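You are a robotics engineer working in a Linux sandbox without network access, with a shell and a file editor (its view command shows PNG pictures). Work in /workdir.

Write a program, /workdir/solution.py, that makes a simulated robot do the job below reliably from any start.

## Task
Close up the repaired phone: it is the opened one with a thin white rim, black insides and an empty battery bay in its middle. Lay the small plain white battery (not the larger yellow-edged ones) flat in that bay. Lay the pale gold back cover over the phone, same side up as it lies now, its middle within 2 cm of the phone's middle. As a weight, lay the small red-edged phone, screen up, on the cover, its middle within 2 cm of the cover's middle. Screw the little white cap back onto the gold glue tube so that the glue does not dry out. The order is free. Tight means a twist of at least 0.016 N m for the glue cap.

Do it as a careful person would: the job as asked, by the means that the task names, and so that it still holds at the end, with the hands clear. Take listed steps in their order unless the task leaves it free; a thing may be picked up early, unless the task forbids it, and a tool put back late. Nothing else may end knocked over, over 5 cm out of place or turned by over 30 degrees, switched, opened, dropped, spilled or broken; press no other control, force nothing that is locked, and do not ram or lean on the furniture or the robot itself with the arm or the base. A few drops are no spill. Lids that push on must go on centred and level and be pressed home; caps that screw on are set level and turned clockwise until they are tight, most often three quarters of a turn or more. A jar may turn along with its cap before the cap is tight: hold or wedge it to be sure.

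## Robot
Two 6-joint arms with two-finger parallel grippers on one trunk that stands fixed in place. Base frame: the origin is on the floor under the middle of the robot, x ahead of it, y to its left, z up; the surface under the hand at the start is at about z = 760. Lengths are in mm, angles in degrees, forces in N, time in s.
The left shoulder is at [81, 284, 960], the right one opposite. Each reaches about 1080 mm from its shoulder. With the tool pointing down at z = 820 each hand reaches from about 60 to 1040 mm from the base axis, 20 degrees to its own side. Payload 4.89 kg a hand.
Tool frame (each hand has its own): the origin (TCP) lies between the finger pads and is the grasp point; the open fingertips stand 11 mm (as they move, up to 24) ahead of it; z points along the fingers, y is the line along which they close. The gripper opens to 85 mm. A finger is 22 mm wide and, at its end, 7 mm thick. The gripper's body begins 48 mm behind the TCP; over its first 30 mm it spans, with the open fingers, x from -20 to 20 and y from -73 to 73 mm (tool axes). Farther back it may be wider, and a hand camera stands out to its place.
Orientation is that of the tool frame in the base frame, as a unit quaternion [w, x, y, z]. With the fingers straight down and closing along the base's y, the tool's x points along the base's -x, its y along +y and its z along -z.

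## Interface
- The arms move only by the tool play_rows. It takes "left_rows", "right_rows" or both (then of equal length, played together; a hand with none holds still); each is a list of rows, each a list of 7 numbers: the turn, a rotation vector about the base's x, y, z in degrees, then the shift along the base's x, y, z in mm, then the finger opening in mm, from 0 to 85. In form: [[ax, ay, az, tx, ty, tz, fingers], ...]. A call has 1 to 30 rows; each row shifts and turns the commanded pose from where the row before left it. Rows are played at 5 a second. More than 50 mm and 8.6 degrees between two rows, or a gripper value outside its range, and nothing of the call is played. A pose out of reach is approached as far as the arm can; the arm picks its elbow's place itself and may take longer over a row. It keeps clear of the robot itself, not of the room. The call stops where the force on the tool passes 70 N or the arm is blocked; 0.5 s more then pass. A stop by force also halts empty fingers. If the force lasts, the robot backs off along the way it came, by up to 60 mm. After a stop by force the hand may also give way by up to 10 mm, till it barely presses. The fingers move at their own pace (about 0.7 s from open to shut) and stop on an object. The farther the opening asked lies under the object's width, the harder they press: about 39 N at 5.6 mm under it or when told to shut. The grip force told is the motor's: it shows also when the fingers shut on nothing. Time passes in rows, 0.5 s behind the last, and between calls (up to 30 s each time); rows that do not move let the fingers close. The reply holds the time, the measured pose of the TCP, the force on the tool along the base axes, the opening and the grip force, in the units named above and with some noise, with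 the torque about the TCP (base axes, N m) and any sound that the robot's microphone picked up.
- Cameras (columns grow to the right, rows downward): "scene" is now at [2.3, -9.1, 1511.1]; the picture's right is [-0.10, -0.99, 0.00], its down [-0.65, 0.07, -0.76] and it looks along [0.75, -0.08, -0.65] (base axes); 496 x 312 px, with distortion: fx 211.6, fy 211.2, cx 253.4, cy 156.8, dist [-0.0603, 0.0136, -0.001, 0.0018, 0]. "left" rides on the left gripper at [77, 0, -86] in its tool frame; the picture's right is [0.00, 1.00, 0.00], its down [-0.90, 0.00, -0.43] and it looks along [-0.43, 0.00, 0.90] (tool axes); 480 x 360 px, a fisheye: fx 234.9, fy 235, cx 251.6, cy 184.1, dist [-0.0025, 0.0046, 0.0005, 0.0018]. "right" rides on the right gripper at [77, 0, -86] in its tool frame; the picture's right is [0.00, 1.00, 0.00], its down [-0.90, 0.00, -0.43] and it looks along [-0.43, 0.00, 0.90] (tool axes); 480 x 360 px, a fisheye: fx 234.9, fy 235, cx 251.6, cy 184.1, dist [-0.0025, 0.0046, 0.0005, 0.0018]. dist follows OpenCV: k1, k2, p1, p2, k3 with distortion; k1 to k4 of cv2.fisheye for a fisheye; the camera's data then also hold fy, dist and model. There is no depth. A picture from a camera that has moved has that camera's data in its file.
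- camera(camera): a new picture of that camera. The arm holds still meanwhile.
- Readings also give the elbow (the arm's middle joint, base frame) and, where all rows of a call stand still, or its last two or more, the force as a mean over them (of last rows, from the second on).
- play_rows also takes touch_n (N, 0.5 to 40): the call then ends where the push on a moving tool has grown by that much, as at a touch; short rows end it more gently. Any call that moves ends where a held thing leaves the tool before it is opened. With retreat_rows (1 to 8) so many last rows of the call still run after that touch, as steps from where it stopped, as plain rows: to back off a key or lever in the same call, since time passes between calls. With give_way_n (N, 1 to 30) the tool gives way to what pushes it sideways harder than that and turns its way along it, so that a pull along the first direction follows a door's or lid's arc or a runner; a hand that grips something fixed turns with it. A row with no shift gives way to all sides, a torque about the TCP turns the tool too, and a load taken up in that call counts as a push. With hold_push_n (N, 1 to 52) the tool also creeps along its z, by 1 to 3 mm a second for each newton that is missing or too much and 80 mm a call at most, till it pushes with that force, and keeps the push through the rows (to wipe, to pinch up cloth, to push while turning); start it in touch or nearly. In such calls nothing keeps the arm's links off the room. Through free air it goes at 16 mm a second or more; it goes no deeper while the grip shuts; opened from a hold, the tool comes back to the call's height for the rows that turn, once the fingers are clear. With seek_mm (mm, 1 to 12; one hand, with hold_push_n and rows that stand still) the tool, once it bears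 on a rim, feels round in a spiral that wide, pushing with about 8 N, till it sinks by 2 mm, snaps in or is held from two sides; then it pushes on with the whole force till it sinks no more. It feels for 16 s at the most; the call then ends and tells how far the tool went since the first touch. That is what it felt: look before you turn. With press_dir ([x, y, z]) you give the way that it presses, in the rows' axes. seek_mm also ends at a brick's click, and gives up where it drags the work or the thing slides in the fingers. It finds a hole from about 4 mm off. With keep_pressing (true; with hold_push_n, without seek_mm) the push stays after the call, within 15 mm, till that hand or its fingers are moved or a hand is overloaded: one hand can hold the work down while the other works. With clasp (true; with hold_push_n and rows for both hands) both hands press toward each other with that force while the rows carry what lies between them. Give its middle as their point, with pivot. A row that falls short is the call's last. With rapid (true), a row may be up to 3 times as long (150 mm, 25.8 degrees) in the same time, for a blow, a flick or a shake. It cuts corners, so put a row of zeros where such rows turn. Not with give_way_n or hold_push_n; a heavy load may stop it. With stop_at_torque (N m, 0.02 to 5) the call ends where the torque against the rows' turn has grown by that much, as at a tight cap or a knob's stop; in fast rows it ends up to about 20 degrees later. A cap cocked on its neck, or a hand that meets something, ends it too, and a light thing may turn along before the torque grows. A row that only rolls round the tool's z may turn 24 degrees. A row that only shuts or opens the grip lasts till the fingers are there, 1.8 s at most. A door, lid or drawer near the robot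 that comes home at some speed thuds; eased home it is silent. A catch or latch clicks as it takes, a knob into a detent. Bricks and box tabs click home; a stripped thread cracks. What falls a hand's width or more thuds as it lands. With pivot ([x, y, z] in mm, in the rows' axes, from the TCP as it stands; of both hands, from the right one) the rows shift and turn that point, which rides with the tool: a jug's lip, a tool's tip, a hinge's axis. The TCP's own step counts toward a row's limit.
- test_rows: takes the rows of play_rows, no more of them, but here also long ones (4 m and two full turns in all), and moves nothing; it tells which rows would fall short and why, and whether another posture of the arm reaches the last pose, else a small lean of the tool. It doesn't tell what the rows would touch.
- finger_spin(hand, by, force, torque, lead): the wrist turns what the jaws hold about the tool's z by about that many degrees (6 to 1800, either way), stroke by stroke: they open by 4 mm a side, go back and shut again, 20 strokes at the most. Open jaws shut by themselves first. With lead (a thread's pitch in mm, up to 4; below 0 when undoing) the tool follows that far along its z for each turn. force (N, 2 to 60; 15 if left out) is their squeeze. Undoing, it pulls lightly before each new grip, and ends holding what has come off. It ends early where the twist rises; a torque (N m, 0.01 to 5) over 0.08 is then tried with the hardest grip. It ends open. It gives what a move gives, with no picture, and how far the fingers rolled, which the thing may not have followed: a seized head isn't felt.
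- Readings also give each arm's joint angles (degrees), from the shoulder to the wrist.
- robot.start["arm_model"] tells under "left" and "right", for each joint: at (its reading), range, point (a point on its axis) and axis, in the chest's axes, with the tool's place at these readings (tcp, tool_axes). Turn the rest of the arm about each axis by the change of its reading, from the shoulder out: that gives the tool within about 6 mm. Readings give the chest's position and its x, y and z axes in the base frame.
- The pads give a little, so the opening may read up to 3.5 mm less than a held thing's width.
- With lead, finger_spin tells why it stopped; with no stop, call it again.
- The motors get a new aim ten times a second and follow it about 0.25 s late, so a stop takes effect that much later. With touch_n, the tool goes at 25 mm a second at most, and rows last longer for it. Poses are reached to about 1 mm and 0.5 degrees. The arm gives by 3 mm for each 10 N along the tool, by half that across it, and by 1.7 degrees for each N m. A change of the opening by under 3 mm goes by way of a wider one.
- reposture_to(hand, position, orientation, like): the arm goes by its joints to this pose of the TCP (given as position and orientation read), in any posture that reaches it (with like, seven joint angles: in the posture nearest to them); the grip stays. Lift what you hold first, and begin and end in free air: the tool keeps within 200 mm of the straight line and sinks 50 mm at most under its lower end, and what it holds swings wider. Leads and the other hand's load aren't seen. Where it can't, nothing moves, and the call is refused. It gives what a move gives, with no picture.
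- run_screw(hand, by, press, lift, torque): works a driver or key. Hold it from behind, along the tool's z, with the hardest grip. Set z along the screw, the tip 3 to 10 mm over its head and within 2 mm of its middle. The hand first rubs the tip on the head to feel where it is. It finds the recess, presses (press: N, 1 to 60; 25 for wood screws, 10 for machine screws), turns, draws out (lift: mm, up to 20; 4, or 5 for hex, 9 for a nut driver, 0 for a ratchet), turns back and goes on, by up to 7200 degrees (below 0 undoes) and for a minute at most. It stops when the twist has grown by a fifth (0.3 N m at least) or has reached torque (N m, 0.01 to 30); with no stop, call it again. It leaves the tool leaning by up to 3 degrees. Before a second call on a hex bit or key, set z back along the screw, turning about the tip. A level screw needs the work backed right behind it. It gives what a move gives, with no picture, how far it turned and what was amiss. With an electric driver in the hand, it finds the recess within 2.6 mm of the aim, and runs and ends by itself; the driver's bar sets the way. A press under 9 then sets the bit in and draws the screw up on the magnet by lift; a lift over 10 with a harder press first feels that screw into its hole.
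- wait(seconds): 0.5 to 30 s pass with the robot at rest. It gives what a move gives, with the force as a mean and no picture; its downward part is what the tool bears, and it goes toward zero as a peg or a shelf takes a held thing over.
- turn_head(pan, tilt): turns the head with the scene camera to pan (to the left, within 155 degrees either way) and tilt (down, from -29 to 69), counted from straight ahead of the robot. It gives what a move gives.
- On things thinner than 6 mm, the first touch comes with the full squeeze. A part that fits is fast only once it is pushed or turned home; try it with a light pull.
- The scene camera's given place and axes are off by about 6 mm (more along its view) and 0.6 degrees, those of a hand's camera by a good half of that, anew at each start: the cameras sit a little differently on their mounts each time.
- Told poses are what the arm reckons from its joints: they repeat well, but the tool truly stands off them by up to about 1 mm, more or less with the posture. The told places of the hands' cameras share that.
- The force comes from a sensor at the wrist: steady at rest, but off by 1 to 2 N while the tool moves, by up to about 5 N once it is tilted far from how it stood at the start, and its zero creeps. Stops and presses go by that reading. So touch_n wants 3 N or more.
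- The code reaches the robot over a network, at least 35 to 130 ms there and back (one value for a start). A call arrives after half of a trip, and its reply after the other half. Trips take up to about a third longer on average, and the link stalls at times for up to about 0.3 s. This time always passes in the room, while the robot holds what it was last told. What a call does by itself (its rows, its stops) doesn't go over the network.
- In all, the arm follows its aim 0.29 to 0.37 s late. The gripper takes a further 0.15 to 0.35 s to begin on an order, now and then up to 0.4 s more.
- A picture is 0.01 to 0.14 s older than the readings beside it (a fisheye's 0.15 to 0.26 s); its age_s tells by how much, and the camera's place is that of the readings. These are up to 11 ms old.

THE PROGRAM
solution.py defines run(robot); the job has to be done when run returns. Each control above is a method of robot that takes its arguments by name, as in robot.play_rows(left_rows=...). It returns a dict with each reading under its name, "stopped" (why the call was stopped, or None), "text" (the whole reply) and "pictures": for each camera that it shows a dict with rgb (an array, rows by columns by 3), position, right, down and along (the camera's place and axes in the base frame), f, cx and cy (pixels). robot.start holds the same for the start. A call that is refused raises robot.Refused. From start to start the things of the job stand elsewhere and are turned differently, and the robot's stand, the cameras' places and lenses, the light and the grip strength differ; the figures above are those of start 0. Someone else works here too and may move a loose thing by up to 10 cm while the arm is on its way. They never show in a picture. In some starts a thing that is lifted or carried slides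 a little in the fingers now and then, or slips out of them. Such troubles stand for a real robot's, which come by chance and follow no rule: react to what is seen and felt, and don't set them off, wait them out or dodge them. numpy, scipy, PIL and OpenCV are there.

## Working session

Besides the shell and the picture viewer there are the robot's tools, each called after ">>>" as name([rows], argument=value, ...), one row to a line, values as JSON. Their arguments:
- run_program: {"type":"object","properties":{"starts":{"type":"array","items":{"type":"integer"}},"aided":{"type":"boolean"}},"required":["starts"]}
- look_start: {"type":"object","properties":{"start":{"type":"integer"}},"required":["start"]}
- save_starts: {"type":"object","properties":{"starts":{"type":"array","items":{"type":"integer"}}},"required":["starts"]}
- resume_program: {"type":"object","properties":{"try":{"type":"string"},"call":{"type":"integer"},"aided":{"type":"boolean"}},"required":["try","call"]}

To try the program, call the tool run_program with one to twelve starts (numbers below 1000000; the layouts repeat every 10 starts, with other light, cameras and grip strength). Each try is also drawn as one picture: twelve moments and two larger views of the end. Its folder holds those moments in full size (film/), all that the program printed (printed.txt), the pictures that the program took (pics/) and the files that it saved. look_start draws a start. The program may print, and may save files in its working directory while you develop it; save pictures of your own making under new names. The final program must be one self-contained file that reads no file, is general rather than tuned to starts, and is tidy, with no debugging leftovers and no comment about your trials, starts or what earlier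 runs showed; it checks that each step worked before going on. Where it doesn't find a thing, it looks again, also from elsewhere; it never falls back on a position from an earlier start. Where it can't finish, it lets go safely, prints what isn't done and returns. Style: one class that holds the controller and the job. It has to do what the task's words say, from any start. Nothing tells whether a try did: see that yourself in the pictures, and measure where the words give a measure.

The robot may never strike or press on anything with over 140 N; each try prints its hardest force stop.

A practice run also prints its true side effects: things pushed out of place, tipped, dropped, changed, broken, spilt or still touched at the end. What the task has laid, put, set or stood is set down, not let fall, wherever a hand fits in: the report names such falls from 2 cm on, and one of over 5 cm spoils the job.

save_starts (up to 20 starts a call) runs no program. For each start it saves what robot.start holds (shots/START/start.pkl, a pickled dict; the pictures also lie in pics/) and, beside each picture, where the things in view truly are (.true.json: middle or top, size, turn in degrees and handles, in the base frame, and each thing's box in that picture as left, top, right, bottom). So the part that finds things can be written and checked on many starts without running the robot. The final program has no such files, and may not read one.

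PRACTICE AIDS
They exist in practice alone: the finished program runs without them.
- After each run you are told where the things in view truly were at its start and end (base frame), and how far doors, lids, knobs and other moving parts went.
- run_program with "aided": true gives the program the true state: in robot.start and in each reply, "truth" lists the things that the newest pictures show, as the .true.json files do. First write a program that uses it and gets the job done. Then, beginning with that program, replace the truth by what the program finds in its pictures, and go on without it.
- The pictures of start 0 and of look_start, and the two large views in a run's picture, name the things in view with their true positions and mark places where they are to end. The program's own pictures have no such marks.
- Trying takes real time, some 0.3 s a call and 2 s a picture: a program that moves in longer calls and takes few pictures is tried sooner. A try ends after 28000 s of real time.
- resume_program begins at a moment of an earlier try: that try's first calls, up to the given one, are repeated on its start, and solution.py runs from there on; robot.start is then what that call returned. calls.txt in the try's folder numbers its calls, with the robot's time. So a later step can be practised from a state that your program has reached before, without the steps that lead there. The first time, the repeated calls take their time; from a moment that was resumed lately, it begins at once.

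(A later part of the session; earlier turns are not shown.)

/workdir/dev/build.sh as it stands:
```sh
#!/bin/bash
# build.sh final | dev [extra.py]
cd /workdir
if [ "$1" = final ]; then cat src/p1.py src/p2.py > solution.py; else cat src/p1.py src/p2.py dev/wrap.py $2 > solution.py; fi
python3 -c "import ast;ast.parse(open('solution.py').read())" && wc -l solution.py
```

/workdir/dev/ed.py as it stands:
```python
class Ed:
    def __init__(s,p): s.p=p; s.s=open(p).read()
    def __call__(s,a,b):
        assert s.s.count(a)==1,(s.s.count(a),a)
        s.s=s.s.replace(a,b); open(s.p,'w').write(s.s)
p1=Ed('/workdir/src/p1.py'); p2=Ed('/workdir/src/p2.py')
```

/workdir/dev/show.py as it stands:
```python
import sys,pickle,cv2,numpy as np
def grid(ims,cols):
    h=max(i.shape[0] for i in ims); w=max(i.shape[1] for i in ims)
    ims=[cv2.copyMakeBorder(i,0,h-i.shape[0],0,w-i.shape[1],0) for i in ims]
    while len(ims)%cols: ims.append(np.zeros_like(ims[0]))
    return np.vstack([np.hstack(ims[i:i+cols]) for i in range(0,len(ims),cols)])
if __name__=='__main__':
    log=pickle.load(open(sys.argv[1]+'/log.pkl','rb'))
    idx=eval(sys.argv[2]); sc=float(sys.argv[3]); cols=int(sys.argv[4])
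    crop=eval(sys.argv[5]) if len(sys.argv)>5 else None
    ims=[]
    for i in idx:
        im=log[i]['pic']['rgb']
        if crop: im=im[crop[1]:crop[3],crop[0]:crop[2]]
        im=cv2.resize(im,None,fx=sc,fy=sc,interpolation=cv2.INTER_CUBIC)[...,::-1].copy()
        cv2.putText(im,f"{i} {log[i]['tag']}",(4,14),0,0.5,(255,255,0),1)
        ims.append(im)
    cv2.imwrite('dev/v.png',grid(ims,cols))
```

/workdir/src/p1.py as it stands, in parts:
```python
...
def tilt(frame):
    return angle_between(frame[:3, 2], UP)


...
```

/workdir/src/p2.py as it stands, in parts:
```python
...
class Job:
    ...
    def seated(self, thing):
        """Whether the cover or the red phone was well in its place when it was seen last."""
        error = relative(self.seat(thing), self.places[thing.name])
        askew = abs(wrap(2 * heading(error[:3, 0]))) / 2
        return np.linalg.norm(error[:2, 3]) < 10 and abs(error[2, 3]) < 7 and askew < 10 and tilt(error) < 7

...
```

```bash
cd /workdir && ls runs | tail -30 && cat dev/lg.py && cat dev/sum.py
```

```text
020_start0
020_start2
020_start5
020_start9
021_start3
021_start6
021_start7
021_start8
022_start40
022_start43
023_start41
023_start42
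024_start44
024_start45
024_start46
024_start47
024_start48
024_start49
025_start50
025_start51
025_start52
025_start53
025_start54
025_start55
025_start56
025_start57
025_start58
025_start59
025_start60
025_start61
import sys,os,pickle; sys.path[:0]=['/workdir/dev','/workdir/src']
import numpy as np
exec(open('/workdir/src/p1.py').read()+open('/workdir/src/p2.py').read())
from show import grid
np.set_printoptions(precision=1,suppress=True,linewidth=200)
def short(f): return np.r_[f[:3,3],Rotation.from_matrix(f[:3,:3]).as_euler('ZYX',degrees=True)]
def toolof(rd,h):
    w,x,y,z=rd[h+'_orientation']; o=pose(rd[h+'_position']); o[:3,:3]=Rotation.from_quat((x,y,z,w)).as_matrix(); return o
class Lazy:
    def __init__(s): s.d={}; s.m={}
    def __contains__(s,i): return i in s.d
    def __iter__(s): return iter(s.d)
    def tool(s,i): return s.d[i][1]
    def raw(s,i): return make_view(*s.d[i][:3])
    def __getitem__(s,i):
        v=s.raw(i); return v._replace(eye=v.eye@s.m[s.d[i][3]])
def load(run,calfrom=None):
    """views by call number, table height"""
    log=pickle.load(open(f'/workdir/runs/{run}/log.pkl','rb')); rd={}; V=Lazy()
    for i,(name,kw,rep) in enumerate(log):
        if isinstance(rep,str): continue
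        if name=='camera':
            h=kw['camera']; V.d[i]=(rep['pictures'][h],toolof(rd,h),rd[h+'_opening'],h)
        else: rd.update(rep)
    c=f'/workdir/runs/{calfrom or run}/cal.pkl'
    if os.path.exists(c): C=pickle.load(open(c,'rb'))
    else:
        C={h:calibrate([V.raw(i) for i in [i for i in V if V.d[i][3]==h][:5]],(620,y),760.3,(20,20,20,2,2,2,0.3)) for h,y in (('right',-80),('left',220))}; pickle.dump(C,open(c,'wb'))
    V.m={h:C[h][0] for h in C}
    return V,np.mean([c[1] for c in C.values()]),log
def overlay(v,thing,frame,sc=4,covers=(),pad=12):
    pts,n,tg,st=find_edges(v,thing.edges,frame,covers,1.0); px=project(v,apply(frame,pts))
    lo=np.maximum(px.min(0)-pad,0).astype(int); hi=(px.max(0)+pad).astype(int)
    im=cv2.resize(v.rgb[lo[1]:hi[1],lo[0]:hi[0]],None,fx=sc,fy=sc,interpolation=cv2.INTER_CUBIC).clip(0,255).astype(np.uint8)[...,::-1].copy()
    for p,t,s in zip(px,tg,st):
        a=tuple(((p-lo+.5)*sc).astype(int)); b=tuple(((t-lo+.5)*sc).astype(int))
        cv2.circle(im,a,1,(0,255,0) if s>0.03 else (255,0,255),-1)
        if s>0.03: cv2.line(im,a,b,(255,255,0),1)
    return im
def pic(v,sc=1,label=''):
    im=cv2.resize(v.rgb,None,fx=sc,fy=sc,interpolation=cv2.INTER_CUBIC).clip(0,255).astype(np.uint8)[...,::-1].copy(); cv2.putText(im,str(label),(4,16),0,.6,(255,255,0),2); return im
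def out(ims,cols): cv2.imwrite('/workdir/dev/v.png',grid(ims,cols))
if __name__=='__main__':
    V,z,log=load(sys.argv[1]); idx=eval(sys.argv[2]); idx=[i for i in idx if i in V]
    out([pic(V[i],float(sys.argv[3]),i) for i in idx],int(sys.argv[4]))
import sys,glob,re
for r in sorted(glob.glob('/workdir/runs/'+sys.argv[1])):
    L=open(r+'/dbg.txt').read().split('\n'); low={}; spins=[]; ev=[]
    for l in L:
        m=re.match(r'\s+recognise (.*?) (\d\.\d\d)',l)
        if m: low.setdefault(m[1].split()[-1][:3]+('O' if 'opened' in m[1] else ''),[]).append(float(m[2]))
        m=re.match(r'\s+(about|fit in \w+) (.*?) met (\d\.\d\d)',l)
        if m and float(m[3])<0.55: ev.append(f'{m[1][-5:]}:{m[2][-5:]}{m[3]}')
        if 'finger_spin' in l: spins.append(l.split()[-1].replace('.0',''))
        if 'pushed' in l: ev.append('push')
        if 'LEANT' in l or 'blocked' in l: ev.append('LEANT')
    print(r.split('/')[-1][4:], 'spin',','.join(spins),'| low',{k:sorted(x for x in v if x<0.6) for k,v in low.items() if min(v)<(0.45 if k=='cov' else 0.6)},' '.join(ev))
```

```bash
cd /workdir && tail -32 runs/025_start54/dbg.txt | cut -c1-200; ls runs/025_start54
```

```text
  recognise red phone 0.80 [823.2 126.4 780.1   0.1   0.    0. ]
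  recognise back cover 0.51 [823.  126.9 779.6  -0.6   0.    0. ]
  recognise glue tube 0.77 [ 668.6 -103.6  759.5   45.2    0.     0. ]
  recognise glue cap 0.98 [ 668.3 -230.7  759.8    0.6    0.     0. ]
[157] lower 39.6 True z=782.2 tips=759.5 F=[0.8, 0.5, 1.2]
[157] rise -0.4 least -6.9 opening 36
  about glue cap met 0.88 d=[ 0.1  0.2  0.  -0.  -0.  -0.1]
[163] picked glue cap right [ -0.   0.  31. 180.   0. 180.] open 10.0 F 19.1 tool [ 668.  -230.5  790.3 -179.5   -0.1  180. ]
[167] lower 31.8 True z=781.4 tips=760.1 F=[0.7, 0.0, 1.3]
[167] rise 0.5 least -0.1 opening 46
  about glue tube met 0.76 d=[-0.8 -0.   0.2 -0.4  0.1  0. ]
[171] picked glue tube left [ 10.   -0.   24.3  -0.    0.  180. ] open 22.4 F 20.2 tool [674.8 -97.2 784.3  45.2   0.  179.9]
  about glue tube met 0.75 d=[ 2.3  0.2  1.8 -0.2  0.1 -0. ]
  about glue tube met 0.70 d=[-0.5 -0.3  1.   0.5 -0.1 -0.2]
  about nozzle met 0.88 d=[-2.5 -2.8 -0.2 -0.   0.  -0. ]
[180] neck [524.   37.  881.2]
[184] lower 32.0 True z=914.2 tips=890.2 F=[0.9, 1.2, 0.6]
  [187] t=404.7 finger_spin: the twist at the wrist rose to the torque asked for 341.0
  [188] t=417.2 finger_spin: the twist at the wrist rose to the torque asked for 1.0
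  [189] t=429.6 finger_spin: the twist at the wrist rose to the torque asked for 1.0
[197] lower 35.0 True z=784.3 tips=760.5 F=[0.3, 0.3, 0.9]
[199] set down goal [ 668.6 -103.6  759.6   45.2    0.     0. ]
  recognise glue tube 0.83 [ 668.  -104.5  759.6   44.7    0.     0. ]
  recognise glue tube 0.83 [ 668.  -104.5  759.6   44.7    0.     0. ]
  recognise red phone 0.84 [823.  126.1 780.4   0.2   0.    0. ]
  recognise back cover 0.48 [826.4 124.4 778.1  -1.1   5.1   6.1]
[210] lower 27.2 False z=789.7 tips=776.2 F=[0.3, 0.2, 0.3]
[210] rise 7.7 least 7.7 opening 78
  about red phone met 0.93 d=[ 0.6  0.4  0.3 -0.1 -0.2  0. ]
[212] pick TROUBLE the fingers cannot get down beside the red phone
  recognise red phone 0.81 [823.1 126.1 779.8   0.1   0.4  -0.5]
  recognise back cover 0.46 [823.1 125.9 779.6  -0.2   0.    0. ]
cal.pkl
calls.txt
dbg.txt
film
film.png
log.pkl
pics
printed.txt
solution.py
```

```bash
cd /workdir && cp src/p1.py dev/p1_v5.py && cp src/p2.py dev/p2_v5.py && cd dev && python3 - <<'E'
from ed import *
p2("askew < 10 and tilt(error) < 7","askew < 10 and tilt(error) < 12")
E
cd /workdir && cat src/p1.py src/p2.py > /tmp/s.py && awk 'length>116{print NR": "length}' /tmp/s.py | head -20; python3 -m pyflakes /tmp/s.py 2>&1 | head; python3 - <<'E'
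import ast,re,collections
src=open('/tmp/s.py').read()
t=ast.parse(src)
names=[n.name for n in ast.walk(t) if isinstance(n,(ast.FunctionDef,ast.ClassDef))]
for n in t.body:
    if isinstance(n,ast.Assign):
        for x in ast.walk(n.targets[0]):
            if isinstance(x,ast.Name): names.append(x.id)
names+=re.findall(r'self\.(\w+)',src)
for n in sorted(set(names)):
    c=len(re.findall(r'\b'+n+r'\b',src))
    if c<2: print('unused',n)
# unused args / locals
for f in ast.walk(t):
    if isinstance(f,ast.FunctionDef):
        loads={x.id for x in ast.walk(f) if isinstance(x,ast.Name) and isinstance(x.ctx,ast.Load)}
        stores={x.id for x in ast.walk(f) if isinstance(x,ast.Name) and isinstance(x.ctx,ast.Store)}|{a.arg for a in f.args.args}
        u=stores-loads-{'_','self'}
        if u: print(f.name,u)
for c in ['white','beige','pale','dark','grey','gold','blue','reddish','red']:
    print(c,src.count("'"+c+"'"),end='; ')
E
```

```text
python3.13: No module named pyflakes
unused __init__
white 6; beige 3; pale 4; dark 5; grey 5; gold 5; blue 5; reddish 2; red 2; 
```

```bash
cd /workdir && dev/build.sh dev
```

```text
1643 solution.py
```

>>> run_program(starts=[62,63,64,65,66,67,68,69,70,71,72,73])

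```text
start 62: the program ran to its end; ended at 574 s after 244 calls; force stops 0; side effects: none; picture: runs/026_start62/film.png
truly, at the start (base frame, mm): spare battery middle [516.0, 179.0, 762.0], turned 9.0 degrees; battery bay top [905.0, 126.0, 776.0], turned -90.0 degrees; back cover middle [654.0, 228.0, 763.0], turned -90.0 degrees; opened phone middle [924.0, 127.0, 776.0], turned -90.0 degrees; phone middle [515.0, -4.0, 765.0], turned -90.0 degrees; glue tube middle [769.0, -103.0, 769.0], turned -45.0 degrees; glue cap middle [770.0, -230.0, 771.0], turned -90.0 degrees; screwdriver middle [899.0, 225.0, 775.0], turned -155.0 degrees; speaker module middle [861.0, 127.0, 778.0], turned -90.0 degrees
truly, at the end (base frame, mm): battery bay top [905.0, 126.0, 776.0], turned -90.0 degrees; back cover middle [923.0, 124.0, 783.0], turned -90.0 degrees; opened phone middle [924.0, 127.0, 776.0], turned -90.0 degrees; phone middle [923.0, 120.0, 786.0], turned -89.0 degrees; glue tube middle [768.0, -103.0, 769.0], turned -46.0 degrees; screw dish middle [765.0, -575.0, 767.0], turned -90.0 degrees; swivel cap middle [874.0, 279.0, 775.0], turned to 0.0 degrees (shut 0.0, open 360.0)
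truly, parts that move: tweezer leg turns from 0 (shut) to 3 (open) degrees: -0 at the start, -0 to -0 on the way, -0 at the end; swivel cap turns from 0 (shut) to 360 (open) degrees: 0 at the start, 0 to 0 on the way, 0 at the end; wallet flap turns from 178 (shut) to 0 (open) degrees: 0 at the start, 0 to 0 on the way, 0 at the end; power key slides from 0 (shut) to 1 (open) mm: -0 at the start, -0 to -0 on the way, -0 at the end
The red phone slipped out of the fingers.
While letting go, something slid in the fingers.
The glue cap slipped out of the fingers.
All done.
calls 245 t 573.4 cpu 57

start 63: the program ran to its end; ended at 689 s after 355 calls; force stops 0; side effects: none; picture: runs/026_start63/film.png
truly, at the start (base frame, mm): spare battery middle [429.0, 331.0, 762.0], turned -144.0 degrees; battery bay top [805.0, 126.0, 776.0], turned -90.0 degrees; back cover middle [483.0, 57.0, 763.0], turned -90.0 degrees; opened phone middle [824.0, 127.0, 776.0], turned -90.0 degrees; phone middle [553.0, -157.0, 765.0], turned -90.0 degrees; glue tube middle [669.0, -103.0, 769.0], turned -45.0 degrees; glue cap middle [670.0, -230.0, 771.0], turned -90.0 degrees; screwdriver middle [799.0, 225.0, 775.0], turned -155.0 degrees; speaker module middle [761.0, 127.0, 778.0], turned -90.0 degrees; opening strip middle [829.0, -31.0, 772.0], turned -85.0 degrees; bit wallet middle [895.0, -202.0, 778.0], turned -93.0 degrees; wallet flap middle [889.0, -305.0, 773.0], turned to 0.0 degrees (shut 178.0, open 0.0); tweezer leg middle [839.0, 17.0, 776.0], turned to -0.0 degrees (shut 0.0, open 3.0); dust brush middle [902.0, -12.0, 775.0], turned -82.0 degrees; board cover middle [868.0, 127.0, 778.0], turned -90.0 degrees; backless phone middle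 [928.0, 301.0, 783.0], turned -87.0 degrees
truly, at the end (base frame, mm): spare battery middle [808.0, 136.0, 778.0], turned 88.0 degrees; battery bay top [809.0, 133.0, 776.0], turned -92.0 degrees; back cover middle [483.0, 57.0, 763.0], turned -90.0 degrees; opened phone middle [828.0, 133.0, 776.0], turned -92.0 degrees; phone middle [553.0, -157.0, 765.0], turned -90.0 degrees; glue tube middle [669.0, -102.0, 769.0], turned -44.0 degrees; screw dish middle [665.0, -575.0, 767.0], turned -90.0 degrees; swivel cap middle [774.0, 279.0, 775.0], turned to 0.0 degrees (shut 0.0, open 360.0); screwdriver middle [799.0, 225.0, 775.0], turned -155.0 degrees; temperature dial middle [763.0, -678.0, 790.0], turned to 0.0 degrees (shut 0.0, open 120.0); speaker module middle [765.0, 135.0, 778.0], turned -92.0 degrees
truly, parts that move: wallet flap turns from 178 (shut) to 0 (open) degrees: 0 at the start, 0 to 0 on the way, 0 at the end; tweezer leg turns from 0 (shut) to 3 (open) degrees: -0 at the start, -0 to -0 on the way, -0 at the end; swivel cap turns from 0 (shut) to 360 (open) degrees: 0 at the start, 0 to 0 on the way, 0 at the end; temperature dial turns from 0 (shut) to 120 (open) degrees: 0 at the start, 0 to 0 on the way, 0 at the end; clamp jaw turns from 0 (shut) to 20 (open) degrees: -0.2 at the start, -0.2 to -0.2 on the way, -0.2 at the end; power key slides from 0 (shut) to 1 (open) mm: -0 at the start, -0 to -0 on the way, -0 at the end
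The fingers cannot get down beside the battery.
The fingers cannot get down beside the battery.
The fingers missed the battery.
The fingers missed the battery.
The fingers cannot get down beside the battery.
The fingers cannot get down beside the battery.
The fingers missed the battery.
The fingers cannot get down beside the battery.
The fingers cannot get down beside the battery.
The fingers cannot get down beside the battery.
The fingers missed the battery.
The fingers missed the battery.
The fingers missed the battery.
The fingers cannot get down beside the battery.
The fingers missed the battery.
The fingers cannot get down beside the battery.
The fingers missed the battery.
Not done: closing and weighting the phone.
calls 356 t 688.9 cpu 63

start 64: the program ran to its end; ended at 430 s after 190 calls; force stops 0; side effects: none; picture: runs/026_start64/film.png
truly, at the start (base frame, mm): spare battery middle [614.0, 154.0, 762.0], turned 70.0 degrees; battery bay top [805.0, 126.0, 776.0], turned -90.0 degrees; back cover middle [427.0, 101.0, 763.0], turned -90.0 degrees; opened phone middle [824.0, 127.0, 776.0], turned -90.0 degrees; phone middle [615.0, 62.0, 765.0], turned -90.0 degrees; glue tube middle [669.0, -103.0, 769.0], turned -45.0 degrees; glue cap middle [670.0, -230.0, 771.0], turned -90.0 degrees; screwdriver middle [799.0, 225.0, 775.0], turned -155.0 degrees; speaker module middle [761.0, 127.0, 778.0], turned -90.0 degrees; board cover middle [868.0, 127.0, 778.0], turned -90.0 degrees; backless phone middle [928.0, 301.0, 783.0], turned -87.0 degrees; long phone frame middle [927.0, 299.0, 775.0], turned -85.0 degrees; nylon spudger middle [929.0, 256.0, 774.0], turned -87.0 degrees; pry stick middle [939.0, 232.0,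 773.0], turned -94.0 degrees; pry lever middle [943.0, 218.0, 774.0], turned -97.0 degrees; steel spudger middle [943.0, 245.0, 773.0], turned -90.0 degrees
truly, at the end (base frame, mm): battery bay top [805.0, 126.0, 776.0], turned -90.0 degrees; back cover middle [823.0, 126.0, 783.0], turned -91.0 degrees; opened phone middle [824.0, 127.0, 776.0], turned -90.0 degrees; phone middle [823.0, 127.0, 786.0], turned -90.0 degrees; glue tube middle [669.0, -104.0, 769.0], turned -44.0 degrees; screw dish middle [665.0, -575.0, 767.0], turned -90.0 degrees; swivel cap middle [774.0, 279.0, 775.0], turned to 0.0 degrees (shut 0.0, open 360.0); screwdriver middle [799.0, 225.0, 775.0], turned -155.0 degrees; temperature dial middle [763.0, -678.0, 790.0], turned to 0.0 degrees (shut 0.0, open 120.0); glue cap middle [698.0, -75.0, 769.0], turned 136.0 degrees
truly, parts that move: tweezer leg turns from 0 (shut) to 3 (open) degrees: -0 at the start, -0 to -0 on the way, -0 at the end; swivel cap turns from 0 (shut) to 360 (open) degrees: 0 at the start, 0 to 0 on the way, 0 at the end; temperature dial turns from 0 (shut) to 120 (open) degrees: 0 at the start, 0 to 0 on the way, 0 at the end; wallet flap turns from 178 (shut) to 0 (open) degrees: 0 at the start, 0 to 0 on the way, 0 at the end; power key slides from 0 (shut) to 1 (open) mm: -0 at the start, -0 to -0 on the way, -0 at the end
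All done.
calls 191 t 430.5 cpu 48

start 65: the program ran to its end; ended at 573 s after 248 calls; force stops 0; side effects: none; picture: runs/026_start65/film.png
truly, at the start (base frame, mm): spare battery middle [469.0, 317.0, 762.0], turned -44.0 degrees; battery bay top [855.0, 226.0, 776.0], turned -90.0 degrees; back cover middle [639.0, 106.0, 763.0], turned -90.0 degrees; opened phone middle [874.0, 227.0, 776.0], turned -90.0 degrees; phone middle [512.0, -36.0, 765.0], turned -90.0 degrees; glue tube middle [719.0, -3.0, 769.0], turned -45.0 degrees; glue cap middle [720.0, -130.0, 771.0], turned -90.0 degrees; screwdriver middle [849.0, 325.0, 775.0], turned -155.0 degrees; screw dish middle [715.0, -475.0, 767.0], turned -90.0 degrees; speaker module middle [811.0, 227.0, 778.0], turned -90.0 degrees; wallet flap middle [939.0, -205.0, 773.0], turned to 0.0 degrees (shut 178.0, open 0.0); bit wallet middle [945.0, -102.0, 778.0], turned -93.0 degrees; backless phone middle [978.0, 401.0, 783.0], turned -87.0 degrees; long phone frame middle [977.0, 399.0, 775.0], turned -85.0 degrees; opening strip middle [880.0, 69.0, 772.0], turned -85.0 degrees; nylon spudger middle [979.0, 356.0, 774.0], turned -87.0 degrees
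truly, at the end (base frame, mm): battery bay top [855.0, 226.0, 776.0], turned -90.0 degrees; back cover middle [874.0, 226.0, 783.0], turned -90.0 degrees; opened phone middle [874.0, 227.0, 776.0], turned -90.0 degrees; phone middle [873.0, 227.0, 786.0], turned -90.0 degrees; glue tube middle [719.0, -5.0, 769.0], turned -45.0 degrees; screw dish middle [715.0, -475.0, 767.0], turned -90.0 degrees; swivel cap middle [824.0, 379.0, 775.0], turned to 0.0 degrees (shut 0.0, open 360.0); screwdriver middle [849.0, 325.0, 775.0], turned -155.0 degrees; temperature dial middle [813.0, -578.0, 790.0], turned to 0.0 degrees (shut 0.0, open 120.0)
truly, parts that move: wallet flap turns from 178 (shut) to 0 (open) degrees: 0 at the start, 0 to 0 on the way, 0 at the end; temperature dial turns from 0 (shut) to 120 (open) degrees: 0 at the start, 0 to 0 on the way, 0 at the end; warming plate switch turns from -12 (shut) to 12 (open) degrees: -12 at the start, -12 to -12 on the way, -12 at the end; tweezer leg turns from 0 (shut) to 3 (open) degrees: -0 at the start, -0 to -0 on the way, -0 at the end; swivel cap turns from 0 (shut) to 360 (open) degrees: 0 at the start, 0 to 0 on the way, 0 at the end; power key slides from 0 (shut) to 1 (open) mm: -0 at the start, -0 to -0 on the way, -0 at the end
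The glue cap slipped out of the fingers.
The glue cap slipped out of the fingers.
All done.
calls 249 t 572.8 cpu 55

start 66: the program ran to its end; ended at 413 s after 179 calls; force stops 0; side effects: none; picture: runs/026_start66/film.png
truly, at the start (base frame, mm): spare battery middle [516.0, 356.0, 762.0], turned 9.0 degrees; battery bay top [855.0, 126.0, 776.0], turned -90.0 degrees; back cover middle [657.0, -4.0, 763.0], turned -90.0 degrees; opened phone middle [874.0, 127.0, 776.0], turned -90.0 degrees; phone middle [558.0, 75.0, 765.0], turned -90.0 degrees; glue tube middle [719.0, -103.0, 769.0], turned -45.0 degrees; glue cap middle [720.0, -230.0, 771.0], turned -90.0 degrees; screwdriver middle [849.0, 225.0, 775.0], turned -155.0 degrees; speaker module middle [811.0, 127.0, 778.0], turned -90.0 degrees; opening strip middle [879.0, -31.0, 772.0], turned -85.0 degrees; bit wallet middle [945.0, -202.0, 778.0], turned -93.0 degrees; wallet flap middle [939.0, -305.0, 773.0], turned to 0.0 degrees (shut 178.0, open 0.0); tweezer leg middle [889.0, 17.0, 776.0], turned to -0.0 degrees (shut 0.0, open 3.0); pointed spudger middle [930.0, -3.0, 775.0], turned -81.0 degrees; board cover middle [918.0, 127.0, 778.0], turned -90.0 degrees; dust brush middle [952.0, -12.0, 775.0], turned -82.0 degrees
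truly, at the end (base frame, mm): battery bay top [855.0, 126.0, 776.0], turned -90.0 degrees; back cover middle [874.0, 126.0, 783.0], turned -90.0 degrees; opened phone middle [874.0, 127.0, 776.0], turned -90.0 degrees; phone middle [874.0, 126.0, 786.0], turned -90.0 degrees; glue tube middle [720.0, -102.0, 769.0], turned -45.0 degrees; screw dish middle [715.0, -575.0, 767.0], turned -90.0 degrees; swivel cap middle [824.0, 279.0, 775.0], turned to 0.0 degrees (shut 0.0, open 360.0); screwdriver middle [849.0, 225.0, 775.0], turned -155.0 degrees
truly, parts that move: wallet flap turns from 178 (shut) to 0 (open) degrees: 0 at the start, 0 to 0 on the way, 0 at the end; tweezer leg turns from 0 (shut) to 3 (open) degrees: -0 at the start, -0 to -0 on the way, -0 at the end; swivel cap turns from 0 (shut) to 360 (open) degrees: 0 at the start, 0 to 0 on the way, 0 at the end; power key slides from 0 (shut) to 1 (open) mm: -0 at the start, -0 to -0 on the way, -0 at the end
All done.
calls 180 t 412.6 cpu 43

start 67: the program ran to its end; ended at 483 s after 212 calls; force stops 0; side effects: none; picture: runs/026_start67/film.png
truly, at the start (base frame, mm): spare battery middle [589.0, 187.0, 762.0], turned -32.0 degrees; battery bay top [855.0, 176.0, 776.0], turned -90.0 degrees; back cover middle [563.0, 45.0, 763.0], turned -90.0 degrees; opened phone middle [874.0, 177.0, 776.0], turned -90.0 degrees; phone middle [602.0, -47.0, 765.0], turned -90.0 degrees; glue tube middle [719.0, -53.0, 769.0], turned -45.0 degrees; glue cap middle [720.0, -180.0, 771.0], turned -90.0 degrees; screwdriver middle [849.0, 275.0, 775.0], turned -155.0 degrees; speaker module middle [811.0, 177.0, 778.0], turned -90.0 degrees; board cover middle [918.0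, 177.0, 778.0], turned -90.0 degrees; backless phone middle [978.0, 351.0, 783.0], turned -87.0 degrees; long phone frame middle [977.0, 349.0, 775.0], turned -85.0 degrees; nylon spudger middle [979.0, 306.0, 774.0], turned -87.0 degrees
truly, at the end (base frame, mm): battery bay top [855.0, 176.0, 776.0], turned -90.0 degrees; back cover middle [875.0, 176.0, 783.0], turned -90.0 degrees; opened phone middle [874.0, 177.0, 776.0], turned -90.0 degrees; phone middle [875.0, 177.0, 786.0], turned -90.0 degrees; glue tube middle [719.0, -53.0, 769.0], turned -45.0 degrees; screw dish middle [715.0, -525.0, 767.0], turned -90.0 degrees; swivel cap middle [824.0, 329.0, 775.0], turned to 0.0 degrees (shut 0.0, open 360.0); screwdriver middle [849.0, 275.0, 775.0], turned -155.0 degrees; temperature dial middle [813.0, -628.0, 790.0], turned to 0.0 degrees (shut 0.0, open 120.0); speaker module middle [811.0, 177.0, 778.0], turned -90.0 degrees
truly, parts that move: temperature dial turns from 0 (shut) to 120 (open) degrees: 0 at the start, 0 to 0 on the way, 0 at the end; tweezer leg turns from 0 (shut) to 3 (open) degrees: -0 at the start, -0 to -0 on the way, -0 at the end; swivel cap turns from 0 (shut) to 360 (open) degrees: 0 at the start, 0 to 0 on the way, 0 at the end; wallet flap turns from 178 (shut) to 0 (open) degrees: 0 at the start, 0 to 0 on the way, 0 at the end; power key slides from 0 (shut) to 1 (open) mm: -0 at the start, -0 to -0 on the way, -0 at the end
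The glue cap slipped out of the fingers.
All done.
calls 213 t 482.6 cpu 52

start 68: the program ran to its end; ended at 436 s after 189 calls; force stops 0; side effects: none; picture: runs/026_start68/film.png
truly, at the start (base frame, mm): spare battery middle [514.0, 352.0, 762.0], turned 34.0 degrees; battery bay top [805.0, 126.0, 776.0], turned -90.0 degrees; back cover middle [529.0, -122.0, 763.0], turned -90.0 degrees; opened phone middle [824.0, 127.0, 776.0], turned -90.0 degrees; phone middle [424.0, 80.0, 765.0], turned -90.0 degrees; glue tube middle [669.0, -103.0, 769.0], turned -45.0 degrees; glue cap middle [670.0, -230.0, 771.0], turned -90.0 degrees; screwdriver middle [799.0, 225.0, 775.0], turned -155.0 degrees; speaker module middle [761.0, 127.0, 778.0], turned -90.0 degrees; opening strip middle [829.0, -31.0, 772.0], turned -85.0 degrees; bit wallet middle [895.0, -202.0, 778.0], turned -93.0 degrees; backless phone middle [928.0, 301.0, 783.0], turned -87.0 degrees; wallet flap middle [889.0, -305.0, 773.0], turned to 0.0 degrees (shut 178.0, open 0.0); long phone frame middle [927.0, 299.0, 775.0], turned -85.0 degrees; tweezer leg middle [839.0, 17.0, 776.0], turned to -0.0 degrees (shut 0.0, open 3.0)
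truly, at the end (base frame, mm): battery bay top [805.0, 126.0, 776.0], turned -90.0 degrees; back cover middle [823.0, 125.0, 783.0], turned -90.0 degrees; opened phone middle [824.0, 127.0, 776.0], turned -90.0 degrees; phone middle [823.0, 125.0, 786.0], turned -90.0 degrees; glue tube middle [670.0, -103.0, 769.0], turned -45.0 degrees; screw dish middle [665.0, -575.0, 767.0], turned -90.0 degrees; swivel cap middle [774.0, 279.0, 775.0], turned to 0.0 degrees (shut 0.0, open 360.0); screwdriver middle [799.0, 225.0, 775.0], turned -155.0 degrees; temperature dial middle [763.0, -678.0, 790.0], turned to 0.0 degrees (shut 0.0, open 120.0); glue cap middle [698.0, -74.0, 769.0], turned 135.0 degrees
truly, parts that move: wallet flap turns from 178 (shut) to 0 (open) degrees: 0 at the start, 0 to 0 on the way, 0 at the end; tweezer leg turns from 0 (shut) to 3 (open) degrees: -0 at the start, -0 to -0 on the way, -0 at the end; temperature dial turns from 0 (shut) to 120 (open) degrees: 0 at the start, 0 to 0 on the way, 0 at the end; swivel cap turns from 0 (shut) to 360 (open) degrees: 0 at the start, 0 to 0 on the way, 0 at the end; power key slides from 0 (shut) to 1 (open) mm: -0 at the start, -0 to -0 on the way, -0 at the end
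All done.
calls 190 t 436.3 cpu 48

start 69: the program ran to its end; ended at 464 s after 195 calls; force stops 0; side effects: none; picture: runs/026_start69/film.png
truly, at the start (base frame, mm): spare battery middle [776.0, 436.0, 762.0], turned -22.0 degrees; battery bay top [905.0, 226.0, 776.0], turned -90.0 degrees; back cover middle [538.0, 233.0, 763.0], turned -90.0 degrees; opened phone middle [924.0, 227.0, 776.0], turned -90.0 degrees; phone middle [635.0, -39.0, 765.0], turned -90.0 degrees; glue tube middle [769.0, -3.0, 769.0], turned -45.0 degrees; glue cap middle [770.0, -130.0, 771.0], turned -90.0 degrees; screwdriver middle [899.0, 325.0, 775.0], turned -155.0 degrees; speaker module middle [861.0, 227.0, 778.0], turned -90.0 degrees; opening strip middle [930.0, 69.0, 772.0], turned -85.0 degrees; board cover middle [968.0, 227.0, 778.0], turned -90.0 degrees; bit wallet middle [995.0, -102.0, 778.0], turned -93.0 degrees; wallet flap middle [989.0, -205.0, 773.0], turned to 0.0 degrees (shut 178.0, open 0.0); backless phone middle [1028.0, 400.0, 783.0], turned -87.0 degrees; long phone frame middle [1027.0, 399.0, 775.0], turned -85.0 degrees; tweezer leg middle [939.0, 117.0, 776.0], turned to -0.0 degrees (shut 0.0, open 3.0)
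truly, at the end (base frame, mm): battery bay top [905.0, 226.0, 776.0], turned -90.0 degrees; back cover middle [924.0, 226.0, 783.0], turned -90.0 degrees; opened phone middle [924.0, 227.0, 776.0], turned -90.0 degrees; phone middle [924.0, 226.0, 786.0], turned -90.0 degrees; glue tube middle [772.0, 1.0, 769.0], turned -45.0 degrees; screw dish middle [765.0, -475.0, 767.0], turned -90.0 degrees; swivel cap middle [874.0, 379.0, 775.0], turned to 0.0 degrees (shut 0.0, open 360.0)
truly, parts that move: wallet flap turns from 178 (shut) to 0 (open) degrees: 0 at the start, 0 to 0 on the way, 0 at the end; tweezer leg turns from 0 (shut) to 3 (open) degrees: -0 at the start, -0 to -0 on the way, -0 at the end; swivel cap turns from 0 (shut) to 360 (open) degrees: 0 at the start, 0 to 0 on the way, 0 at the end; clamp jaw turns from 0 (shut) to 20 (open) degrees: -0.2 at the start, -0.2 to -0.2 on the way, -0.2 at the end; temperature dial turns from 0 (shut) to 120 (open) degrees: 0 at the start, 0 to 0 on the way, 0 at the end; power key slides from 0 (shut) to 1 (open) mm: -0 at the start, -0 to -0 on the way, -0 at the end
All done.
calls 196 t 464.2 cpu 48

start 70: the program ran to its end; ended at 416 s after 184 calls; force stops 0; side effects: none; picture: runs/026_start70/film.png
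truly, at the start (base frame, mm): spare battery middle [585.0, 361.0, 762.0], turned 72.0 degrees; battery bay top [855.0, 226.0, 776.0], turned -90.0 degrees; back cover middle [721.0, 244.0, 763.0], turned -90.0 degrees; opened phone middle [874.0, 227.0, 776.0], turned -90.0 degrees; phone middle [545.0, -22.0, 765.0], turned -90.0 degrees; glue tube middle [719.0, -3.0, 769.0], turned -45.0 degrees; screwdriver middle [849.0, 325.0, 775.0], turned -155.0 degrees; speaker module middle [811.0, 227.0, 778.0], turned -90.0 degrees; glue cap middle [720.0, -130.0, 771.0], turned -90.0 degrees; board cover middle [918.0, 227.0, 778.0], turned -90.0 degrees; backless phone middle [978.0, 401.0, 783.0], turned -87.0 degrees; long phone frame middle [977.0, 399.0, 775.0], turned -85.0 degrees; nylon spudger middle [979.0, 356.0, 774.0], turned -87.0 degrees; tweezer leg middle [889.0, 117.0, 776.0], turned to -0.0 degrees (shut 0.0, open 3.0); pry lever middle [993.0, 318.0, 774.0], turned -97.0 degrees; pry stick middle [989.0, 332.0, 773.0], turned -94.0 degrees
truly, at the end (base frame, mm): battery bay top [855.0, 226.0, 776.0], turned -90.0 degrees; back cover middle [875.0, 226.0, 783.0], turned -90.0 degrees; opened phone middle [874.0, 227.0, 776.0], turned -90.0 degrees; phone middle [874.0, 227.0, 786.0], turned -89.0 degrees; glue tube middle [719.0, -2.0, 769.0], turned -46.0 degrees; screw dish middle [715.0, -475.0, 767.0], turned -90.0 degrees; swivel cap middle [824.0, 379.0, 775.0], turned to 0.0 degrees (shut 0.0, open 360.0); temperature dial middle [813.0, -578.0, 790.0], turned to 0.0 degrees (shut 0.0, open 120.0); screwdriver middle [849.0, 325.0, 775.0], turned -155.0 degrees
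truly, parts that move: tweezer leg turns from 0 (shut) to 3 (open) degrees: -0 at the start, -0 to -0 on the way, -0 at the end; temperature dial turns from 0 (shut) to 120 (open) degrees: 0 at the start, 0 to 0 on the way, 0 at the end; swivel cap turns from 0 (shut) to 360 (open) degrees: 0 at the start, 0 to 0 on the way, 0 at the end; warming plate switch turns from -12 (shut) to 12 (open) degrees: -12 at the start, -12 to -12 on the way, -12 at the end; wallet flap turns from 178 (shut) to 0 (open) degrees: 0 at the start, 0 to 0 on the way, 0 at the end
All done.
calls 185 t 416.2 cpu 45

start 71: the program ran to its end; ended at 606 s after 289 calls; force stops 0; side effects: none; picture: runs/026_start71/film.png
truly, at the start (base frame, mm): spare battery middle [600.0, 332.0, 762.0], turned 108.0 degrees; battery bay top [855.0, 126.0, 776.0], turned -90.0 degrees; back cover middle [493.0, 68.0, 763.0], turned -90.0 degrees; opened phone middle [874.0, 127.0, 776.0], turned -90.0 degrees; phone middle [586.0, -61.0, 765.0], turned -90.0 degrees; glue tube middle [719.0, -103.0, 769.0], turned -45.0 degrees; glue cap middle [720.0, -230.0, 771.0], turned -90.0 degrees; opening strip middle [879.0, -31.0, 772.0], turned -85.0 degrees; bit wallet middle [945.0, -202.0, 778.0], turned -93.0 degrees; tweezer leg middle [889.0, 17.0, 776.0], turned to -0.0 degrees (shut 0.0, open 3.0); wallet flap middle [939.0, -305.0, 773.0], turned to 0.0 degrees (shut 178.0, open 0.0); pointed spudger middle [930.0, -3.0, 775.0], turned -81.0 degrees; dust brush middle [952.0, -12.0, 775.0], turned -82.0 degrees; speaker module middle [811.0, 127.0, 778.0], turned -90.0 degrees; board cover middle [918.0, 127.0, 778.0], turned -90.0 degrees
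truly, at the end (base frame, mm): battery bay top [855.0, 126.0, 776.0], turned -90.0 degrees; back cover middle [873.0, 126.0, 783.0], turned -90.0 degrees; opened phone middle [874.0, 127.0, 776.0], turned -90.0 degrees; phone middle [873.0, 126.0, 786.0], turned -90.0 degrees; glue tube middle [717.0, -105.0, 769.0], turned -45.0 degrees; screw dish middle [715.0, -575.0, 767.0], turned -90.0 degrees; swivel cap middle [824.0, 279.0, 775.0], turned to 0.0 degrees (shut 0.0, open 360.0); screwdriver middle [849.0, 225.0, 775.0], turned -155.0 degrees
truly, parts that move: tweezer leg turns from 0 (shut) to 3 (open) degrees: -0 at the start, -0 to -0 on the way, -0 at the end; wallet flap turns from 178 (shut) to 0 (open) degrees: 0 at the start, 0 to 0 on the way, 0 at the end; swivel cap turns from 0 (shut) to 360 (open) degrees: 0 at the start, 0 to 0 on the way, 0 at the end; power key slides from 0 (shut) to 1 (open) mm: -0 at the start, -0 to -0 on the way, -0 at the end
The battery slipped out of the fingers.
The back cover slipped out of the fingers.
The glue cap slipped out of the fingers.
All done.
calls 290 t 605.7 cpu 57

start 72: the program ran to its end; ended at 447 s after 185 calls; force stops 0; side effects: none; picture: runs/026_start72/film.png
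truly, at the start (base frame, mm): spare battery middle [516.0, 179.0, 762.0], turned 9.0 degrees; battery bay top [905.0, 126.0, 776.0], turned -90.0 degrees; back cover middle [654.0, 228.0, 763.0], turned -90.0 degrees; opened phone middle [924.0, 127.0, 776.0], turned -90.0 degrees; phone middle [515.0, -4.0, 765.0], turned -90.0 degrees; glue tube middle [769.0, -103.0, 769.0], turned -45.0 degrees; glue cap middle [770.0, -230.0, 771.0], turned -90.0 degrees; opening strip middle [929.0, -31.0, 772.0], turned -85.0 degrees; speaker module middle [861.0, 127.0, 778.0], turned -90.0 degrees; tweezer leg middle [939.0, 17.0, 776.0], turned to -0.0 degrees (shut 0.0, open 3.0); tweezers middle [948.0, 18.0, 772.0], turned -106.0 degrees; screwdriver middle [899.0, 225.0, 775.0], turned -155.0 degrees
truly, at the end (base frame, mm): battery bay top [905.0, 126.0, 776.0], turned -90.0 degrees; back cover middle [923.0, 126.0, 783.0], turned -90.0 degrees; opened phone middle [924.0, 127.0, 776.0], turned -90.0 degrees; phone middle [923.0, 125.0, 786.0], turned -90.0 degrees; glue tube middle [769.0, -102.0, 769.0], turned -46.0 degrees; screw dish middle [765.0, -575.0, 767.0], turned -90.0 degrees; swivel cap middle [874.0, 279.0, 775.0], turned to 0.0 degrees (shut 0.0, open 360.0)
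truly, parts that move: tweezer leg turns from 0 (shut) to 3 (open) degrees: -0 at the start, -0 to -0 on the way, -0 at the end; swivel cap turns from 0 (shut) to 360 (open) degrees: 0 at the start, 0 to 0 on the way, 0 at the end; wallet flap turns from 178 (shut) to 0 (open) degrees: 0 at the start, 0 to 0 on the way, 0 at the end; power key slides from 0 (shut) to 1 (open) mm: -0 at the start, -0 to -0 on the way, -0 at the end; clamp jaw turns from 0 (shut) to 20 (open) degrees: -0.2 at the start, -0.2 to -0.2 on the way, -0.2 at the end
All done.
calls 186 t 446.9 cpu 43

start 73: the program ran to its end; ended at 492 s after 223 calls; force stops 0; side effects: none; picture: runs/026_start73/film.png
truly, at the start (base frame, mm): spare battery middle [429.0, 331.0, 762.0], turned -144.0 degrees; battery bay top [805.0, 126.0, 776.0], turned -90.0 degrees; back cover middle [483.0, 57.0, 763.0], turned -90.0 degrees; opened phone middle [824.0, 127.0, 776.0], turned -90.0 degrees; phone middle [553.0, -157.0, 765.0], turned -90.0 degrees; glue tube middle [669.0, -103.0, 769.0], turned -45.0 degrees; glue cap middle [670.0, -230.0, 771.0], turned -90.0 degrees; bit wallet middle [895.0, -202.0, 778.0], turned -93.0 degrees; opening strip middle [829.0, -31.0, 772.0], turned -85.0 degrees; wallet flap middle [889.0, -305.0, 773.0], turned to 0.0 degrees (shut 178.0, open 0.0); speaker module middle [761.0, 127.0, 778.0], turned -90.0 degrees; screwdriver middle [799.0, 225.0, 775.0], turned -155.0 degrees; tweezer leg middle [839.0, 17.0, 776.0], turned to -0.0 degrees (shut 0.0, open 3.0); pointed spudger middle [880.0, -3.0, 775.0], turned -81.0 degrees; dust brush middle [902.0, -12.0, 775.0], turned -82.0 degrees; screw dish middle [665.0, -575.0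, 767.0], turned -90.0 degrees
truly, at the end (base frame, mm): battery bay top [805.0, 126.0, 776.0], turned -90.0 degrees; back cover middle [824.0, 126.0, 783.0], turned -90.0 degrees; opened phone middle [824.0, 127.0, 776.0], turned -90.0 degrees; phone middle [823.0, 127.0, 786.0], turned -90.0 degrees; glue tube middle [670.0, -102.0, 769.0], turned -45.0 degrees; screw dish middle [665.0, -575.0, 767.0], turned -90.0 degrees; swivel cap middle [774.0, 279.0, 775.0], turned to 0.0 degrees (shut 0.0, open 360.0); screwdriver middle [799.0, 225.0, 775.0], turned -155.0 degrees; temperature dial middle [763.0, -678.0, 790.0], turned to 0.0 degrees (shut 0.0, open 120.0); glue cap middle [699.0, -73.0, 769.0], turned 135.0 degrees
truly, parts that move: wallet flap turns from 178 (shut) to 0 (open) degrees: 0 at the start, 0 to 0 on the way, 0 at the end; tweezer leg turns from 0 (shut) to 3 (open) degrees: -0 at the start, -0 to -0 on the way, -0 at the end; temperature dial turns from 0 (shut) to 120 (open) degrees: 0 at the start, 0 to 0 on the way, 0 at the end; swivel cap turns from 0 (shut) to 360 (open) degrees: 0 at the start, 0 to 0 on the way, 0 at the end; power key slides from 0 (shut) to 1 (open) mm: -0 at the start, -0 to -0 on the way, -0 at the end
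The battery is not where it was.
The battery slipped out of the fingers.
All done.
calls 224 t 492.0 cpu 50
```

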